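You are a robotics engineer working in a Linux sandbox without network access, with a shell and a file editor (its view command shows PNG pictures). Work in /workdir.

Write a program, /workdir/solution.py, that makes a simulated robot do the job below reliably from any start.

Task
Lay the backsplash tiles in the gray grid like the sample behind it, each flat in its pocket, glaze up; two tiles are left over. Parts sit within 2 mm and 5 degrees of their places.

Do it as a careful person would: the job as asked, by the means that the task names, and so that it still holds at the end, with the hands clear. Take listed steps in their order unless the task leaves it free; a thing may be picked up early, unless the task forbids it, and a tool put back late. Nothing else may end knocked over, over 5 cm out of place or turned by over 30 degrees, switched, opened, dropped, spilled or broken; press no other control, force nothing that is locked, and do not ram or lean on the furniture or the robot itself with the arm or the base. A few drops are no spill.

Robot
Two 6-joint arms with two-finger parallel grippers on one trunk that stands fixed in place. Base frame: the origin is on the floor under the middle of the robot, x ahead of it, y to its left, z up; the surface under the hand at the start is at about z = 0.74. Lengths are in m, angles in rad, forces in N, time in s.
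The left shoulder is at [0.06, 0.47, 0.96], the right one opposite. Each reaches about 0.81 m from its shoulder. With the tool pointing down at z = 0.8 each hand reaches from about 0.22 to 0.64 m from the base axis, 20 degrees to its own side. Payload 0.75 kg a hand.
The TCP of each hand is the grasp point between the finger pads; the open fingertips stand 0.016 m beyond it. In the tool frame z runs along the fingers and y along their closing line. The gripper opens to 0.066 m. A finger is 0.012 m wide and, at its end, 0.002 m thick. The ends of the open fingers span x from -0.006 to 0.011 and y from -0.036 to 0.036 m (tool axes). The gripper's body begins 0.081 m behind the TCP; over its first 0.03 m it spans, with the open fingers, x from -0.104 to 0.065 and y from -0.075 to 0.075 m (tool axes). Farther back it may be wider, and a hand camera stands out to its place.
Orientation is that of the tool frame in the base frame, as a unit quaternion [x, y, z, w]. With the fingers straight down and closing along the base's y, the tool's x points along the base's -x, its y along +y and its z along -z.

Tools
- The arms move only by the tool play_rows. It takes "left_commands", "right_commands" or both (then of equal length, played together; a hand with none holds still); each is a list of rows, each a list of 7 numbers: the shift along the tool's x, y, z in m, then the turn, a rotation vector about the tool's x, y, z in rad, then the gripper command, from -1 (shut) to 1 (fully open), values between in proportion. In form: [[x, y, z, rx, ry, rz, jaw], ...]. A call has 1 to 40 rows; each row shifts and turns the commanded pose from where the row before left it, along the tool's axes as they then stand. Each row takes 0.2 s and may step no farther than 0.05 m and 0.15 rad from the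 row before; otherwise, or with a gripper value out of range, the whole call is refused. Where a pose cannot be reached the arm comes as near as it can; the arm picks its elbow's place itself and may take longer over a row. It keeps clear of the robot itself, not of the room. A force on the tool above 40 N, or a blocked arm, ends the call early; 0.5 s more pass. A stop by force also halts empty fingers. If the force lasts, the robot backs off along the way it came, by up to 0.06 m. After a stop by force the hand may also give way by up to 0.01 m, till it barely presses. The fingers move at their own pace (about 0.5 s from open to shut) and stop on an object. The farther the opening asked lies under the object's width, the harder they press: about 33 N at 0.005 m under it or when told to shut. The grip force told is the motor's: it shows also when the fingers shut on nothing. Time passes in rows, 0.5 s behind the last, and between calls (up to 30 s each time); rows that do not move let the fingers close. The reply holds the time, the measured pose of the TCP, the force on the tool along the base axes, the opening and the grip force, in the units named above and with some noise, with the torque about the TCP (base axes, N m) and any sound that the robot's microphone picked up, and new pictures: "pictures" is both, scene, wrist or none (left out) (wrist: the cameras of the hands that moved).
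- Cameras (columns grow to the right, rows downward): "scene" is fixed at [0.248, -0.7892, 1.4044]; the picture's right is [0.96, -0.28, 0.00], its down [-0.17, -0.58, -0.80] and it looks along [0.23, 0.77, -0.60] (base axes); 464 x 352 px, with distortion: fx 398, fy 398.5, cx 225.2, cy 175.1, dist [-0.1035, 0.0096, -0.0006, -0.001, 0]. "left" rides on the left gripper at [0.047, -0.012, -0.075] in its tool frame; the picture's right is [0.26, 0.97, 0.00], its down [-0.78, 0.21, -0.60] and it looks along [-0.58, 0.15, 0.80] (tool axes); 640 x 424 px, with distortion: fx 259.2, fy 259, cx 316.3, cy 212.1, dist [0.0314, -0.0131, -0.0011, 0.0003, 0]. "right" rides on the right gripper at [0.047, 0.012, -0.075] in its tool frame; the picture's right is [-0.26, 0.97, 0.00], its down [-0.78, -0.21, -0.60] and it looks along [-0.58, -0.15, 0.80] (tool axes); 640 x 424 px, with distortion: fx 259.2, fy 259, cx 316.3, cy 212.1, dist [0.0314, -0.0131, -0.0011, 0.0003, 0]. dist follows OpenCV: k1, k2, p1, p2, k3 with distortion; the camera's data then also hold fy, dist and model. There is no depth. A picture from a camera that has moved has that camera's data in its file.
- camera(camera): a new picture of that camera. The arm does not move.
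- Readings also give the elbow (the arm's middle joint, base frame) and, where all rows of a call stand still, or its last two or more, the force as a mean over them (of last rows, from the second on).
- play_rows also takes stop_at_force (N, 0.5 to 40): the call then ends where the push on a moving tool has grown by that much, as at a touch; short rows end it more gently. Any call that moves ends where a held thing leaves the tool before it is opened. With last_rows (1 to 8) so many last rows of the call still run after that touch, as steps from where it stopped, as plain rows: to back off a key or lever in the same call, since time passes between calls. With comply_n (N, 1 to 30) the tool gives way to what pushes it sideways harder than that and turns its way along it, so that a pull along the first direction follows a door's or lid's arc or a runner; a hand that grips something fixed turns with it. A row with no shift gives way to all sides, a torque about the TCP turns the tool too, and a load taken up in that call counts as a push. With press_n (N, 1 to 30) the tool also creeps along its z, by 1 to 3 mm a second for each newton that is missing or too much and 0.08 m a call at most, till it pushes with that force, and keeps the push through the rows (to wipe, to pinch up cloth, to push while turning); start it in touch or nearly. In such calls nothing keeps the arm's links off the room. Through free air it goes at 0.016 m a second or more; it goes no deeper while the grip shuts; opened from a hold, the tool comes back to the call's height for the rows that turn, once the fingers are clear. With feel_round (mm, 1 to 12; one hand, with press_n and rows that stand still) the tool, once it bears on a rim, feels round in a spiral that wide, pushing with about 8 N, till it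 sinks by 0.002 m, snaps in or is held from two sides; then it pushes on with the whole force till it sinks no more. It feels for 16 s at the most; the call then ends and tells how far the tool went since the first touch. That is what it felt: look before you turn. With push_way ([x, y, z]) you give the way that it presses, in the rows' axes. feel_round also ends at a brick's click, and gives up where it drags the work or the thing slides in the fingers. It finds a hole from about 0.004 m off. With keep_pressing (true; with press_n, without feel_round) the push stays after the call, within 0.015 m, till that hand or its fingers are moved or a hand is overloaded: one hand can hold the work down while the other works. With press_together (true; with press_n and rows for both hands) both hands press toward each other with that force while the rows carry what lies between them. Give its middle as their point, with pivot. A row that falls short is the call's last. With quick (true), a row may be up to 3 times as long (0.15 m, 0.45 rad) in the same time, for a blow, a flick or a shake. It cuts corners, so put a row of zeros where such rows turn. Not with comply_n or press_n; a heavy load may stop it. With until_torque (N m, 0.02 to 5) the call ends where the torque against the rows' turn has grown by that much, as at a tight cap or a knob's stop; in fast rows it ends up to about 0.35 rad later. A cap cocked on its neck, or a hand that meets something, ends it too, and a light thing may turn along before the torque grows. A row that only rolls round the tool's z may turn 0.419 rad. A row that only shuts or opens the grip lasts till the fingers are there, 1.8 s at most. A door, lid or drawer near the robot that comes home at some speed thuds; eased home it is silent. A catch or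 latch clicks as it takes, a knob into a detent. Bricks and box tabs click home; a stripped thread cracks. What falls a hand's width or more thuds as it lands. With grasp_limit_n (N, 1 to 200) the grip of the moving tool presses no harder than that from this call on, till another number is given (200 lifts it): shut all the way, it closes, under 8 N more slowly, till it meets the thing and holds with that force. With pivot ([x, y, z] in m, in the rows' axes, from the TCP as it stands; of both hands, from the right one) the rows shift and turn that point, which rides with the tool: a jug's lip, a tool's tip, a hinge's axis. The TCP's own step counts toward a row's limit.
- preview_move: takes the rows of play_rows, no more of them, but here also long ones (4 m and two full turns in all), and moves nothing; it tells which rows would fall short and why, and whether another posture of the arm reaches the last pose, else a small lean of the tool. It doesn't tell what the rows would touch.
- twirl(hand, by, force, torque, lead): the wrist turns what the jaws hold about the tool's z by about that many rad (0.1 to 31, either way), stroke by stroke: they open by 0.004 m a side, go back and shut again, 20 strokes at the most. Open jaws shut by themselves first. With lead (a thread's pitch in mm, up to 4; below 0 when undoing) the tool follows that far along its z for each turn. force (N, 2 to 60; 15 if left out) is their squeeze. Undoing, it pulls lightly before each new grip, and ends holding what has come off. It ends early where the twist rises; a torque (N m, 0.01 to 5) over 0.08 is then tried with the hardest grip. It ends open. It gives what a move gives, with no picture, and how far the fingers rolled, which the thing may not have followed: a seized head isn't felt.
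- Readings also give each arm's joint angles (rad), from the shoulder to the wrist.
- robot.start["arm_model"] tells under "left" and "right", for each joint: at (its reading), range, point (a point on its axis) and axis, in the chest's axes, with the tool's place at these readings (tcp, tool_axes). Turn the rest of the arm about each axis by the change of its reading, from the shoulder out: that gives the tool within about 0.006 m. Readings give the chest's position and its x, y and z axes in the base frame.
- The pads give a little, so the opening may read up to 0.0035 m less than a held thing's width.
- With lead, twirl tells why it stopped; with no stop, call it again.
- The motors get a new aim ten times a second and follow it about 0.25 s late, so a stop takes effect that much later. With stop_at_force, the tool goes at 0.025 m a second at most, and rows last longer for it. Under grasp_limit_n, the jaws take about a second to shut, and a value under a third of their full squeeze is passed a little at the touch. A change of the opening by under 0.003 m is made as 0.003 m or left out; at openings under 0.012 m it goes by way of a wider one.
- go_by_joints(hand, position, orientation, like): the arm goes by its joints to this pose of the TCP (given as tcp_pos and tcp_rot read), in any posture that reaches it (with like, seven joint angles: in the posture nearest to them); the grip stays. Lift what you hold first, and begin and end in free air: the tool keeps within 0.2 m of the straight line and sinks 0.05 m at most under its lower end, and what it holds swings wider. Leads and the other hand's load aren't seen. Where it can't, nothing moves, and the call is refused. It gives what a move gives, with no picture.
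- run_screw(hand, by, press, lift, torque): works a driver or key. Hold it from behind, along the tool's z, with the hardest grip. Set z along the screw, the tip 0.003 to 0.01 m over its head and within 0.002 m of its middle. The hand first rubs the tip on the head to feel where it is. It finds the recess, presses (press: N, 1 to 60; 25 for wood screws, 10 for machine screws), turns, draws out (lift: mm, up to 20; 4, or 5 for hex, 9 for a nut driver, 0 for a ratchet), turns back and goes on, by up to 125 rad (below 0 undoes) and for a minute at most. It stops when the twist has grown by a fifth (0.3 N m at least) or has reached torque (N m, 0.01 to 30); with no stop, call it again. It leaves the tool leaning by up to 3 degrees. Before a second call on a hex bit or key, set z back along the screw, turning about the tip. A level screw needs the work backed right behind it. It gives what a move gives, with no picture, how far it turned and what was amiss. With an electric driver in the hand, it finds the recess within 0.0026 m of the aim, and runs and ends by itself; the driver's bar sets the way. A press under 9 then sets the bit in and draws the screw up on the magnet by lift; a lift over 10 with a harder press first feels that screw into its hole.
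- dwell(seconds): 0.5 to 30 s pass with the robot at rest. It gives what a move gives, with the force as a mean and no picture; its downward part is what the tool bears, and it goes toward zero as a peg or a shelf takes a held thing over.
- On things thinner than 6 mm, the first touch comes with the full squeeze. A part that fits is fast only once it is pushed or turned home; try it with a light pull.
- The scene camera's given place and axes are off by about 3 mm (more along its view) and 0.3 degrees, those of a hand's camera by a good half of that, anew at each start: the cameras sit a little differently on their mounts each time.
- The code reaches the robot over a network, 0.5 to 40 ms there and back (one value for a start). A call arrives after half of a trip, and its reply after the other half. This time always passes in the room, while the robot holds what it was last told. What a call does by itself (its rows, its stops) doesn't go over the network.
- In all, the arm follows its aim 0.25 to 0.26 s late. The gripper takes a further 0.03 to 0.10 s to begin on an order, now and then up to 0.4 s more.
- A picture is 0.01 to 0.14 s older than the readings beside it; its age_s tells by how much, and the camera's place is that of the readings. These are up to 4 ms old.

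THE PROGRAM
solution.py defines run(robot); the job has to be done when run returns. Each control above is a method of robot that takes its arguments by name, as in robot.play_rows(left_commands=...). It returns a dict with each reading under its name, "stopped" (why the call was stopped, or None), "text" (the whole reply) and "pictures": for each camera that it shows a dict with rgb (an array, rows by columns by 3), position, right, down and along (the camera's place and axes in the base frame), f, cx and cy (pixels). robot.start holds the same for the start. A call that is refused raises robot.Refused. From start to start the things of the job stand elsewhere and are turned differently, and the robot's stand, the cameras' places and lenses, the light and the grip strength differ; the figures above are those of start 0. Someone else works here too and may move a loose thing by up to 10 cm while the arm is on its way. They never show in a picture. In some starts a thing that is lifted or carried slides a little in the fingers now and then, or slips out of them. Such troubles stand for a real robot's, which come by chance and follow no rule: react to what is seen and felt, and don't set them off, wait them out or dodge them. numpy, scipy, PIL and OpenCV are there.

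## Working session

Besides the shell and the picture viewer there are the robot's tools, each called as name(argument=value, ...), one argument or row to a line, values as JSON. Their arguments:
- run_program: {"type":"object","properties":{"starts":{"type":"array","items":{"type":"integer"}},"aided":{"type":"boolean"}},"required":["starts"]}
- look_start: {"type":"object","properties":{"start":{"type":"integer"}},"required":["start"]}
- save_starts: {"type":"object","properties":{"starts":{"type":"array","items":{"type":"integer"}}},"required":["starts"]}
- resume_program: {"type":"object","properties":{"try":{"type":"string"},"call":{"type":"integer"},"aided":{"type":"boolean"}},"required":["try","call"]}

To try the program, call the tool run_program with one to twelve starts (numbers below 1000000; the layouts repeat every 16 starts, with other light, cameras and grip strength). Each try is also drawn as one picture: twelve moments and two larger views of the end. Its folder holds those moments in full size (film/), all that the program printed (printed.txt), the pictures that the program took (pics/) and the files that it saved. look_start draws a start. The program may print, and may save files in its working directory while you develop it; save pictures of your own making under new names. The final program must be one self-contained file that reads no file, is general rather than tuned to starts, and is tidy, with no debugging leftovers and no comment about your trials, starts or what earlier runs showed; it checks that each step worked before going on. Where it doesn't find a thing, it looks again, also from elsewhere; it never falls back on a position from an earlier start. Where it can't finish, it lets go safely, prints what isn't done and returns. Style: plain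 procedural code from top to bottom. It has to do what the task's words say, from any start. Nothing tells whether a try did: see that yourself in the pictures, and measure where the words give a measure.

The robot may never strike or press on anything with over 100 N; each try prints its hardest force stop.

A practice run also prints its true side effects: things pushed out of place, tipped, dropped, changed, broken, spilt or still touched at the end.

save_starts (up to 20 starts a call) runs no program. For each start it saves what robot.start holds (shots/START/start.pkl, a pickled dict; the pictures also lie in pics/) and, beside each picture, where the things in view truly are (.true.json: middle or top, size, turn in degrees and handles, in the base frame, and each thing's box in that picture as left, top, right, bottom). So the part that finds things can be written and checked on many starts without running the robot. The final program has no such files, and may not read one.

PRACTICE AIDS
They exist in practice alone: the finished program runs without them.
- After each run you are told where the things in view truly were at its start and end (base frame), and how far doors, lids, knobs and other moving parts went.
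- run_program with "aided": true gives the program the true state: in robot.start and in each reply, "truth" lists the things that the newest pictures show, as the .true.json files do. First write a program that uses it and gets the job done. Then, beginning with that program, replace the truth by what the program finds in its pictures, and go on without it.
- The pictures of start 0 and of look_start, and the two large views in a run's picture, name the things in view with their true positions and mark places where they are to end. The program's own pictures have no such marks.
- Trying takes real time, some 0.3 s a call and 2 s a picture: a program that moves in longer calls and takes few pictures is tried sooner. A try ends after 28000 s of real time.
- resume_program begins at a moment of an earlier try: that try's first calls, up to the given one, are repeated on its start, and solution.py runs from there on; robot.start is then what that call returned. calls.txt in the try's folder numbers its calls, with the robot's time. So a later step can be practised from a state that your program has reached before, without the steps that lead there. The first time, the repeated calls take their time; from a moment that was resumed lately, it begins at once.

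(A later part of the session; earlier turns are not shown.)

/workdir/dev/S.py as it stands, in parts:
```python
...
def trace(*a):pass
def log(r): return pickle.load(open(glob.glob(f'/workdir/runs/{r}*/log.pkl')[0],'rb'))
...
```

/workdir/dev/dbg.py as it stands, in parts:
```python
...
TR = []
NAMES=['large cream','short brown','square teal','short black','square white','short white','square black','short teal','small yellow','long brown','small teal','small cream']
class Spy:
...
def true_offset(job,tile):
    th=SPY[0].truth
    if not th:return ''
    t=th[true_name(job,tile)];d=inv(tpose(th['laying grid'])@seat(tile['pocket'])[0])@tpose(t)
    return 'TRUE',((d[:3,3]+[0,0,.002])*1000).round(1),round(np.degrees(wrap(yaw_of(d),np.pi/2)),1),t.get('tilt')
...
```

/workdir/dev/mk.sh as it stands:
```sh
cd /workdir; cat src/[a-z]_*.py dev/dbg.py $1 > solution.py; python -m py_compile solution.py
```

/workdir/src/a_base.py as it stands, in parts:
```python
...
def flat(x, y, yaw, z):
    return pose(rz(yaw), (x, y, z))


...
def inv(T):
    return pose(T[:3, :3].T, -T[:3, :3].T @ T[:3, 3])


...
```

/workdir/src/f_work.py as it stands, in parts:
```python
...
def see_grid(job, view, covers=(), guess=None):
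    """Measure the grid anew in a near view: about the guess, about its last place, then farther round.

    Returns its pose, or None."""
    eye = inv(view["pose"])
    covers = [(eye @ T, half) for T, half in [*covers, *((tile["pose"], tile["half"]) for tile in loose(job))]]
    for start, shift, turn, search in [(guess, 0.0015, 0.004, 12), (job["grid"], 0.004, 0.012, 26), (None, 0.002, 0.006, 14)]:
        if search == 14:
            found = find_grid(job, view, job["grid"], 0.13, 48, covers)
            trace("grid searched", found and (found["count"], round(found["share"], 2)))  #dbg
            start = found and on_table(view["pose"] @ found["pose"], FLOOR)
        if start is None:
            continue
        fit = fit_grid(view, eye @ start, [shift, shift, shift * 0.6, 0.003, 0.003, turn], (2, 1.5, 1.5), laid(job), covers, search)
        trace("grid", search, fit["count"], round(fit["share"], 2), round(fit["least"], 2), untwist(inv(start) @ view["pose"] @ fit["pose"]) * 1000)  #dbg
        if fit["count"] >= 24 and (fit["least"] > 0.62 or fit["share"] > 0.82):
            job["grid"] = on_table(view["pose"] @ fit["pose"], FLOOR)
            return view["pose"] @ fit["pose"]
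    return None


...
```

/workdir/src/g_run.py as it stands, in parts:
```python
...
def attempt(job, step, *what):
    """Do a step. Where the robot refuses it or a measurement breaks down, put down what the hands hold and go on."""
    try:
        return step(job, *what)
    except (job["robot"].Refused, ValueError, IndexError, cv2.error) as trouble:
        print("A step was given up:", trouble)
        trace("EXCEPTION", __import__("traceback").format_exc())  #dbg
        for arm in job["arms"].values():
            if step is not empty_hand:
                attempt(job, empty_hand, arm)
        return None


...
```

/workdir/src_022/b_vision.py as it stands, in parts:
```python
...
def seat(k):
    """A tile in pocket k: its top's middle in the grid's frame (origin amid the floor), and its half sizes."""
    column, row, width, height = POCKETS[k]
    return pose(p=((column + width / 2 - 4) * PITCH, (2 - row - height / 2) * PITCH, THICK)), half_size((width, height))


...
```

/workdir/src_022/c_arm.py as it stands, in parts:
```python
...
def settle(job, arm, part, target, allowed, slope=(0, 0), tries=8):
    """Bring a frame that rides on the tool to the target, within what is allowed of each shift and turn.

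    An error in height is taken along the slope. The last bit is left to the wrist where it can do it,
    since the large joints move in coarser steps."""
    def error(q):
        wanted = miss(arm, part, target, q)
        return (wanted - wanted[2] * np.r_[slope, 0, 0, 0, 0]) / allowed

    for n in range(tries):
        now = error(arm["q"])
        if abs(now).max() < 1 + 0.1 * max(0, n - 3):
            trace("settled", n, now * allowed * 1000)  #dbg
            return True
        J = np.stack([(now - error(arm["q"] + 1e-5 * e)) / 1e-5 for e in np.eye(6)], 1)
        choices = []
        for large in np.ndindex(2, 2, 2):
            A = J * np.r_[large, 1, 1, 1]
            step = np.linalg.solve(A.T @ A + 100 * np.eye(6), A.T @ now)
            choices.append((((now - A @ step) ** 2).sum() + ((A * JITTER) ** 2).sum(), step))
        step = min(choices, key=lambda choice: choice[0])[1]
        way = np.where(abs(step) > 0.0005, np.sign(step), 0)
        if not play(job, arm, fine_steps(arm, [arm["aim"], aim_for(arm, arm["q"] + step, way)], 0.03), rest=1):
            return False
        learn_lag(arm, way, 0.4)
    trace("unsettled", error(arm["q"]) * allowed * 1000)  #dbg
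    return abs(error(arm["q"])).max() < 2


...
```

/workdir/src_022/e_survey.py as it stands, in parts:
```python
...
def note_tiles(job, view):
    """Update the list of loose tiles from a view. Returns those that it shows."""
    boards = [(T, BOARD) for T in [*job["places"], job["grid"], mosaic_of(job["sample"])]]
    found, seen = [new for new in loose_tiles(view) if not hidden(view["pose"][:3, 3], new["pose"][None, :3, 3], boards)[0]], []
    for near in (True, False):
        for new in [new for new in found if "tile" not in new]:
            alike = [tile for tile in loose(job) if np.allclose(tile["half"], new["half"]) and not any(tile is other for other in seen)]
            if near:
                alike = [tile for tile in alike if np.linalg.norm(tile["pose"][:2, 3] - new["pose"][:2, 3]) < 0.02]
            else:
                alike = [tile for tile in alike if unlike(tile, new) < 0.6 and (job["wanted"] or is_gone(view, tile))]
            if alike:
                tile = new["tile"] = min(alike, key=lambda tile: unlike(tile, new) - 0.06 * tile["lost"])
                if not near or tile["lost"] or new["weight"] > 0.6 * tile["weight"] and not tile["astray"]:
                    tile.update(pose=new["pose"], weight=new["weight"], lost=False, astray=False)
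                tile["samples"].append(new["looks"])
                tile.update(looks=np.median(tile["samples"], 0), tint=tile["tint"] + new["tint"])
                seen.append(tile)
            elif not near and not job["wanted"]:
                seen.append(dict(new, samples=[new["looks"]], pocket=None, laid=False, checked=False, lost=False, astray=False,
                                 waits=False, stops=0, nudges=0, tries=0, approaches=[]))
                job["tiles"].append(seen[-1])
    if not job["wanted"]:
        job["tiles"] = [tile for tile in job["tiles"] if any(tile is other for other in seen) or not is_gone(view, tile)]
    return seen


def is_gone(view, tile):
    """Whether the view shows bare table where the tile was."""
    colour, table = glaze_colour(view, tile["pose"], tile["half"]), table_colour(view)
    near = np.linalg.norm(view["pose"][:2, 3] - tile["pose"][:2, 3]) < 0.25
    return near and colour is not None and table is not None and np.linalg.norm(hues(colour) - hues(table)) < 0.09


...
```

```bash
cd /workdir && grep -n "===== large" runs/023_start36/trace.txt | head; awk '/===== large/{f=1} f' runs/023_start36/trace.txt | grep -v -E "stray\?|travel|near |\] grid [0-9]" | head -90 | cut -c1-220
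```

```text
791:[983 p186] ===== large cream tile False ('right', array([0.04, 0.03]), 0, (3.2), (4.2), True)
825:[1014 p192] ===== large cream tile True None
849:[1024 p195] ===== large cream tile True None
873:[1033 p198] ===== large cream tile True None
897:[1042 p201] ===== large cream tile True None
921:[1051 p204] ===== large cream tile True None
945:[1060 p207] ===== large cream tile True None
969:[1069 p210] ===== large cream tile True None
993:[1078 p213] ===== large cream tile True None
1017:[1087 p216] ===== large cream tile True None
[983 p186] ===== large cream tile False ('right', array([0.04, 0.03]), 0, (3.2), (4.2), True)
[986 p187] first True 1.0 [1. 1. 1. 1.] [ 0.17  0.3   1.42  0.1  -0.52 -1.36]
[988 p188] second 1.0 [1. 1. 1. 1.] [-0.18  0.5  -0.04 -1.88  0.75 -1.44]
[989 p188] settled 0 [ 0.76  0.35 -1.5   4.14 -6.99  3.2 ]
[991 p188] down 0.014 [  1.82   0.63  -0.2    5.12 -10.96   5.35]
[993 p188] shut 0.0519 28.6 [  1.83   1.24   1.9    5.14 -10.98   5.3 ]
[998 p189] DROPPED large cream tile ('TRUE', array([-14.5,  85.8,   7. ]), -17, 16)
[1014 p192] seat 0 3 0.31 [0.17 0.28 0.13 0.26] 0.7 [1.   0.26 0.33 0.56] [  3.49  -2.19  -1.55  -4.98 -54.69   6.07] 0.06 ('TRUE', array([55.5, 57.8, -5. ]), (-1.0), 16)
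[1014 p192] stray [ -15.49   87.5     7.39   -4.18  430.86 3103.8 ] ('TRUE', array([-14.5,  85.8,   7. ]), -17, 16)
[1014 p192] ===== large cream tile True None
[1024 p195] seat 0 3 0.44 [0.37 0.36 0.03 0.62] 0.57 [0.57 0.49 0.33 0.49] [ 1.58  2.31 -4.62 -2.07  2.38  3.99] 0.06 ('TRUE', array([55.5, 57.8, -5. ]), (-1.0), 16)
[1024 p195] stray [ -15.3    87.49    7.52   -2.3   437.65 3103.27] ('TRUE', array([-14.5,  85.8,   7. ]), -17, 16)
[1024 p195] ===== large cream tile True None
[1033 p198] seat 0 3 0.49 [0.47 0.49 0.   0.38] 0.77 [0.87 0.62 0.33 0.41] [  1.38   0.27  -4.62 -30.27  46.57   5.3 ] 0.06 ('TRUE', array([55.5, 57.8, -5. ]), (-1.0), 16)
[1033 p198] stray [ -15.1    87.47    7.66    4.54  434.77 3103.59] ('TRUE', array([-14.5,  85.8,   7. ]), -17, 16)
[1033 p198] ===== large cream tile True None
[1042 p201] seat 0 3 0.49 [0.3  0.49 0.   0.49] 0.66 [0.77 0.36 0.23 0.56] [  1.68  -1.91  -5.31   5.53 -27.83   0.3 ] 0.06 ('TRUE', array([55.5, 57.8, -5. ]), (-1.0), 16)
[1042 p201] stray [ -15.26   87.49    7.63    0.91  432.03 3103.6 ] ('TRUE', array([-14.5,  85.8,   7. ]), -17, 16)
[1042 p201] ===== large cream tile True None
[1051 p204] seat 0 3 0.44 [0.4  0.46 0.   0.36] 0.83 [0.97 0.69 0.5  0.36] [  1.35   0.31  -6.6  -38.54 -19.15   6.3 ] 0.06 ('TRUE', array([55.5, 57.8, -5. ]), (-1.0), 16)
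[1051 p204] stray [ -15.15   87.44    7.72    2.47  434.83 3103.78] ('TRUE', array([-14.5,  85.8,   7. ]), -17, 16)
[1051 p204] ===== large cream tile True None
[1060 p207] seat 0 3 0.48 [0.23 0.49 0.   0.54] 0.73 [0.93 0.36 0.27 0.62] [  1.68  -1.89  -5.14  40.96 -10.66  -3.86] 0.06 ('TRUE', array([55.5, 57.8, -5. ]), (-1.0), 16)
[1060 p207] stray [ -15.26   87.44    7.78    0.98  430.33 3104.04] ('TRUE', array([-14.5,  85.8,   7. ]), -17, 16)
[1060 p207] ===== large cream tile True None
[1069 p210] seat 0 3 0.5 [0.53 0.51 0.   0.33] 0.75 [0.73 0.67 0.43 0.38] [  1.24   0.32  -4.87 -34.34  52.23   2.06] 0.06 ('TRUE', array([55.5, 57.8, -5. ]), (-1.0), 16)
[1069 p210] stray [ -15.15   87.45    7.7     2.63  434.49 3103.59] ('TRUE', array([-14.5,  85.8,   7. ]), -17, 16)
[1069 p210] ===== large cream tile True None
[1078 p213] seat 0 3 0.59 [0.5  0.54 0.   0.54] 0.68 [0.87 0.33 0.23 0.56] [  1.48  -1.83  -5.61  43.49 -11.14  -0.21] 0.06 ('TRUE', array([55.5, 57.8, -5. ]), (-1.0), 16)
[1078 p213] stray [ -15.28   87.46    7.72   -0.47  432.65 3103.38] ('TRUE', array([-14.5,  85.8,   7. ]), -17, 16)
[1078 p213] ===== large cream tile True None
[1087 p216] seat 0 3 0.43 [0.3  0.46 0.   0.38] 0.78 [0.77 0.69 0.37 0.38] [  1.12   0.4   -5.11 -46.12  55.58   4.61] 0.06 ('TRUE', array([55.5, 57.8, -5. ]), (-1.0), 16)
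[1087 p216] stray [ -15.15   87.5     7.56    3.06  436.57 3103.35] ('TRUE', array([-14.5,  85.8,   7. ]), -17, 16)
[1087 p216] ===== large cream tile True None
[1096 p219] seat 0 3 0.51 [0.3  0.56 0.   0.46] 0.68 [0.9  0.31 0.17 0.62] [ 1.38 -1.45 -4.3  -0.51 45.01  0.51] 0.06 ('TRUE', array([55.5, 57.8, -5. ]), (-1.0), 16)
[1096 p219] stray [ -15.24   87.45    7.73    0.57  432.23 3103.62] ('TRUE', array([-14.5,  85.8,   7. ]), -17, 16)
[1096 p219] ===== large cream tile True None
[1105 p222] seat 0 3 0.4 [0.3  0.44 0.   0.36] 0.85 [0.87 0.82 0.47 0.36] [  1.58   0.28  -6.13 -39.74 -25.71   2.98] 0.06 ('TRUE', array([55.5, 57.8, -5. ]), (-1.0), 16)
[1105 p222] stray [ -15.1    87.45    7.71    4.21  435.05 3103.91] ('TRUE', array([-14.5,  85.8,   7. ]), -17, 16)
[1105 p222] ===== large cream tile True None
[1117 p225] seat 1 3 1.0 [0.77 0.33 0.73 1.  ] 1.0 [0.77 0.33 0.73 1.  ] [-0.41 -0.31  0.94  8.84 13.22  0.74] 0.04 ('TRUE', array([-0.5, -0.2, -0. ]), (0.0), 0)
[1117 p225] seat 7 3 1.0 [1. 1. 1. 1.] 1.0 [1. 1. 1. 1.] [ 0.24  0.38  0.66 -5.57  8.49 -1.11] 0.06 ('TRUE', array([ 0.2,  1. , -0. ]), (0.0), 0)
[1117 p225] seat 2 3 1.0 [0.67 0.23 0.77 1.  ] 1.0 [0.67 0.2  0.77 1.  ] [ 0.05 -0.72  0.55 -2.05  4.86 -2.7 ] 0.08 ('TRUE', array([ 0.5, -0.5, -0. ]), (0.0), 0)
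[1117 p225] seat 6 3 0.84 [0.97 0.9  0.9  0.3 ] 0.85 [0.97 0.93 0.9  0.3 ] [-0.11  0.41  1.3  -1.05 -3.73  4.2 ] 0.02 ('TRUE', array([-0.5,  1. , -0. ]), (0.0), 0)
[1117 p225] seat 5 3 1.0 [1. 1. 1. 1.] 1.0 [1. 1. 1. 1.] [-0.42  0.35  0.57 -7.51 14.18  8.45] 0.03 ('TRUE', array([-0.5,  1.3, -0. ]), (0.0), 0)
[1128 p228] seat 2 3 0.88 [1.   0.87 0.67 1.  ] 0.9 [1.   0.93 0.67 1.  ] [-0.08 -0.55  0.15  1.45 -4.65  0.54] 0.14 ('TRUE', array([ 0.5, -0.5, -0. ]), (0.0), 0)
[1128 p228] seat 6 3 0.65 [0.67 0.53 0.43 0.67] 0.71 [0.87 0.6  0.37 0.63] [ -1.36   0.55   0.88  26.11  66.39 -24.65] 0.03 ('TRUE', array([-0.5,  1. , -0. ]), (0.0), 0)
[1141 p231] seat 6 3 0.8 [0.7  0.63 1.   0.87] 0.77 [0.73 0.63 0.97 0.73] [ -0.22   0.32   0.99   2.89 -10.58   2.91] 0.02 ('TRUE', array([-0.5,  1. , -0. ]), (0.0), 0)
[1150 p234] seat 1 3 0.88 [0.47 0.   0.33 0.86] 1.0 [0.47 0.29 0.33 0.86] [-0.49 -0.32  0.89 19.04  6.82 -6.17] 0.27 ('TRUE', array([-0.5, -0.2, -0. ]), (0.0), 0)
[1150 p234] seat 7 3 1.0 [1.   0.97 0.67 0.9 ] 1.0 [1.   1.   0.67 0.9 ] [-0.01  0.27  0.56 -0.84  2.5   1.29] 0.04 ('TRUE', array([ 0.2,  1. , -0. ]), (0.0), 0)
[1150 p234] seat 8 3 1.0 [1. 1. 1. 1.] 1.0 [1. 1. 1. 1.] [-0.59  0.21  0.51  3.97  1.03 -0.77] 0.04 ('TRUE', array([-0.7, -0.3, -0. ]), (0.0), 0)
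[1150 p234] seat 10 3 1.0 [1. 1. 1. 1.] 1.0 [1. 1. 1. 1.] [ 0.41 -0.17  0.75 -0.85  3.67  0.98] 0.05 ('TRUE', array([ 0.8, -0.8, -0. ]), (0.0), 0)
[1150 p234] seat 2 3 1.0 [1.   0.23 0.43 1.  ] 1.0 [1.   0.23 0.43 1.  ] [-0.35 -0.63  0.7   7.06 -4.32  0.33] 0.06 ('TRUE', array([ 0.5, -0.5, -0. ]), (0.0), 0)
[1150 p234] seat 3 3 0.99 [0.81 1.   1.   0.83] 1.0 [0.76 1.   1.   0.87] [-0.13  0.89  0.11 19.49  0.    1.2 ] 0.07 ('TRUE', array([ 0.3,  0.5, -0. ]), (0.0), 0)
[1150 p234] seat 6 3 0.73 [0.6  0.   0.07 0.33] 0.93 [0.63 0.   0.07 0.6 ] [-1.13 -0.69 -0.24 19.75  5.96 -9.34] 0.09 ('TRUE', array([-0.5,  1. , -0. ]), (0.0), 0)
[1150 p234] seat 9 3 0.98 [1.   0.9  0.67 0.82] 0.98 [1.   0.9  0.67 0.82] [ 0.54 -0.46  0.67 -2.22  0.98 -2.2 ] 0.15 ('TRUE', array([ 0.7, -0.7, -0. ]), (0.0), 0)
[1150 p234] seat 5 3 0.0 [0. 0. 0. 0.] 0.0 [0. 0. 0. 0.] [0. 0. 1. 0. 0. 0.] 9 ('TRUE', array([-0.5,  1.3, -0. ]), (0.0), 0)
[1150 p234] seat 4 3 1.0 [0.63 0.77 1.   0.9 ] 1.0 [0.67 0.77 1.   0.9 ] [ 0.38 -0.62  0.52  2.82  3.05 -0.96] 0.03 ('TRUE', array([ 0. , -0.5, -0. ]), (0.0), 0)
[1150 p234] seat 11 3 1.0 [0.67 0.76 0.95 1.  ] 1.0 [0.67 0.71 0.95 1.  ] [-0.09  0.1   0.51 15.87 13.37 18.67] 0.01 ('TRUE', array([-0.2, -0.3, -0. ]), (1.0), 0)
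[1160 p237] seat 1 3 0.93 [1.   0.62 0.73 1.  ] 0.92 [1.   0.57 0.73 1.  ] [ -0.85  -0.17  -0.14 -14.5  -14.31   8.27] 0.09 ('TRUE', array([-0.5, -0.2, -0. ]), (0.0), 0)
[1160 p237] seat 2 3 0.92 [1.   0.67 1.   1.  ] 0.92 [1.   0.67 1.   1.  ] [-0.05 -0.66  0.46 -5.01 -3.33 -0.37] 0.02 ('TRUE', array([ 0.5, -0.5, -0. ]), (0.0), 0)
[1160 p237] seat 6 3 0.95 [1.   0.43 0.6  0.83] 0.86 [1.  0.4 0.6 0.6] [-1.06  0.3  -0.36 -6.75 -5.38  6.11] 0.06 ('TRUE', array([-0.5,  1. , -0. ]), (0.0), 0)
[1160 p237] seat 5 3 1.0 [0.6  0.05 0.37 0.67] 1.0 [0.6  0.05 0.37 0.67] [-1.06 -0.11 -0.46 -5.28 15.72 11.5 ] 0.05 ('TRUE', array([-0.5,  1.3, -0. ]), (0.0), 0)
[1174 p240] seat 5 3 1.0 [1. 1. 1. 1.] 1.0 [1. 1. 1. 1.] [-0.47  0.4   0.6   5.9  -3.66  5.74] 0.01 ('TRUE', array([-0.5,  1.3, -0. ]), (0.0), 0)
```

```bash
cd /workdir && cat dev/S.py dev/show.py; grep -h DROPPED runs/*/trace.txt | sed 's/.*, \([0-9]*\))$/\1/' | sort -n | uniq -c | tr '\n' ';'; echo; sed -n '/DROPPED small yellow/,+25p' runs/023_start41/trace.txt | cut -c1-200; grep "seat 11" runs/023_start41/trace.txt | cut -c1-200
```

```text
import glob,pickle,json,sys,time
for _f in sorted(glob.glob('/workdir/src/[a-y]_*.py')): exec(compile(open(_f).read(),_f,'exec'))
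np.set_printoptions(precision=4,suppress=True,linewidth=180)
from lib import sheet,plot
def truth(s):
    th={}
    for c in ['scene','left','right']:
        for t in json.load(open(f'/workdir/shots/{s}/pics/000_{c}.true.json'))['things']: th[t['name']]=t
    return th
def start(s): return pickle.load(open(f'/workdir/shots/{s}/start.pkl','rb'))
def tcp(r,h): return pose(Rotation.from_quat(r[h+'_tcp_rot']).as_matrix(),r[h+'_tcp_pos'])
def rgb(e): return e['rgb'] if e['rgb'].ndim==3 else cv2.imdecode(e['rgb'],1)
def trace(*a):pass
def log(r): return pickle.load(open(glob.glob(f'/workdir/runs/{r}*/log.pkl')[0],'rb'))
def logview(e):
    v=make_view(dict(e['view'],rgb=rgb(e)),e['mount'],e['width']);v['pose']=e['view']['pose'];v['q']=e['view']['q'];return v
def outline(im,v,T,half,col=(0,0,255),k=1,o=(0,0)):
    P=np.array([[1,1,0],[1,-1,0],[-1,-1,0],[-1,1,0]])*np.r_[half,0];u=(project(v,carry(inv(v['pose'])@T,P))-o+.5)*k-.5
    cv2.polylines(im,[(u*16).round().astype(np.int32)],True,col,1,cv2.LINE_AA,4)
from S import *
L=log(sys.argv[1]);sel=eval(sys.argv[2]);sc=float(sys.argv[3]) if len(sys.argv)>3 else .6
cols=int(sys.argv[4]) if len(sys.argv)>4 else 4
crop=eval(sys.argv[5]) if len(sys.argv)>5 else (0,0,640,424)
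ims=[]
for i in sel:
    if i>=len(L):break
    im=cv2.resize(rgb(L[i])[crop[1]:crop[3],crop[0]:crop[2],::-1],None,fx=sc,fy=sc,interpolation=cv2.INTER_AREA if sc<1 else cv2.INTER_CUBIC);cv2.putText(im,f"{i} {L[i]['tag']}",(3,im.shape[0]-6),0,.45,(0,255,255));ims.append(im)
cv2.imwrite('m.png',sheet(ims,cols))
     35 0;      1 4;      1 5;      1 7;      1 10;      1 11;      2 12;      2 14;      5 15;      2 16;      1 17;      1 18;      2 19;      1 22;      1 23;      1 30;      1 31;      1 44;      1 90;      1 180;
[107 p27] DROPPED small yellow tile ('TRUE', array([ 77.3, 100.3,  -0. ]), 1100, 180)
[110 p27] travel 0 0 2
[113 p28] grid 26 257 0.94 0.89 [ 0.29 -0.45  0.58  1.   -0.57 -1.52]
[113 p28] near right [ 0.19 -0.16] True
[113 p28] travel 0 0 5
[116 p29] grid 26 279 0.97 0.96 [-0.31  0.51  0.04  0.69  0.42 -0.15]
[116 p29] near right [-0.13  0.33] True
[116 p29] travel 0 0 9
[119 p30] grid 26 295 0.96 0.95 [ 0.24 -0.26  0.33 -0.11  0.79 -0.42]
[119 p30] near right [0.26 0.24] True
[119 p30] seat 8 3 0.38 [0.33 0.33 0.33 0.  ] 0.86 [0.81 0.71 0.33 0.57] [  0.81   3.02  -3.06 -35.28  21.41  -5.67] 1.05 ('TRUE', array([ 35.3, 114.3, -12. ]), (-27.0), 180)
[119 p30] stray False ('TRUE', array([ 77.3, 100.3,  -0. ]), 1100, 180)
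[119 p30] travel 0 0 9
[122 p31] travel 0 0 7
[125 p32] travel 0 0 4
[128 p33] travel 0 0 29
[132 p34] travel 0 0 26
[136 p35] travel 0 0 5
[139 p36] travel 0 0 3
[142 p37] travel 0 0 4
[145 p38] travel 0 0 4
[148 p39] travel 0 0 8
[150 p39] travel 0 0 7
[153 p40] travel 0 0 8
[156 p41] travel 0 0 5
[159 p42] travel 0 0 29
[1009 p225] seat 11 3 0.95 [1.  1.  0.9 0.9] 0.9 [1.   1.   0.9  0.71] [  0.48  -0.52   1.44 -56.26   9.45  -5.27] 0.04 ('TRUE', array([-459.5,  106.2,  -12. ]), (-11.0), 0)
[1258 p275] seat 11 3 1.0 [0.33 0.33 0.38 0.52] 1.0 [0.33 0.33 0.38 0.48] [  0.44  -0.49   1.19 -16.21 -19.46  -0.49] 0.12 ('TRUE', array([-459.7,  107.2,  -12. ]), (-11.0), 0)
```

```bash
cd /workdir/dev && python show.py 023_start41 "[27,28,29,219,222,223]" 0.7 3
```

```text
(no output)
```

View /workdir/dev/m.png

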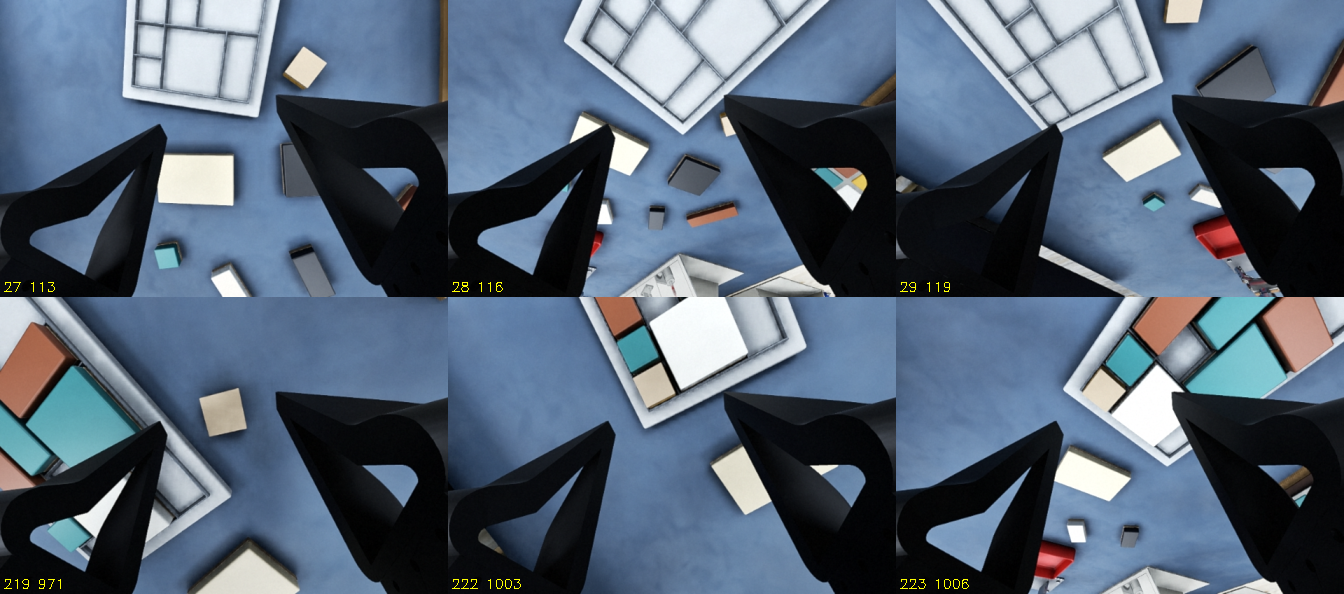

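```bash
cd /workdir && python - <<'E'
def sub(f,a,b):
    s=open(f).read();assert s.count(a)==1,(f,a,s.count(a));open(f,'w').write(s.replace(a,b))
sub('src/e_survey.py','(job["wanted"] or is_gone(view, tile))','(tile["lost"] or is_gone(view, tile))')
E
cat > dev/end.py <<'E'
# end state of aided runs from the last truths in the log
from S import *
NAMES=['large cream','short brown','square teal','short black','square white','short white','square black','short teal','small yellow','long brown','small teal','small cream']
def tpose(t): return flat(*t['centre'][:2],np.radians(t['yaw']),t['centre'][2])
for d in sorted(sum([glob.glob(f'/workdir/runs/{r}*') for r in sys.argv[1:]],[])):
    L=pickle.load(open(d+'/log.pkl','rb'));th=L[-1]['truth'];G=tpose(th['laying grid']);bad=[]
    for k,n in enumerate(NAMES):
        t=th[n+' tile'];o=(inv(G@seat(k)[0])@tpose(t))[:3,3]+[0,0,.002]
        if abs(o[:2]).max()>.002 or abs(o[2])>.0005 or t.get('tilt',0)>1:bad.append((n,(o*1000).round(1),t.get('tilt')))
    g0=next(e['truth']['laying grid'] for e in L if 'laying grid' in e['truth'])
    T=open(d+'/trace.txt').read()
    print(d[14:],bad or 'ok','grid moved',round(1000*np.linalg.norm(np.subtract(g0['centre'],th['laying grid']['centre']))),{w:T.count(w) for w in('blocked','] nudge ','] stray ','] shift','pinched','grid searched','unsettled','EXCEPTION') if w in T})
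E
cd dev && python end.py 023; cd .. && sh dev/mk.sh
```

```text
023_start33 ok grid moved 3 {'blocked': 3, '] stray ': 4, '] shift': 1, 'unsettled': 4}
023_start34 ok grid moved 2 {'blocked': 3, '] nudge ': 5, '] stray ': 9, 'unsettled': 5}
023_start36 [('large cream', array([55.5, 57.8, -5. ]), 16)] grid moved 35 {'blocked': 2, '] nudge ': 3, '] stray ': 16, 'pinched': 3, 'unsettled': 6}
023_start38 ok grid moved 3 {'blocked': 2, '] nudge ': 4, '] stray ': 7, 'grid searched': 1, 'unsettled': 7}
023_start39 ok grid moved 20 {'blocked': 1, '] nudge ': 4, '] stray ': 7, 'pinched': 1, 'unsettled': 5}
023_start40 ok grid moved 1 {'blocked': 2, '] nudge ': 3, '] stray ': 9, '] shift': 1, 'unsettled': 6}
023_start41 [('small yellow', array([ 56. , -29.2,  -0. ]), 180), ('small cream', array([-459.7,  107.2,  -12. ]), 0)] grid moved 0 {'] nudge ': 5, '] stray ': 16, 'unsettled': 4}
023_start58 ok grid moved 40 {'blocked': 1, '] nudge ': 2, '] stray ': 6, '] shift': 1, 'pinched': 1, 'unsettled': 9}
```

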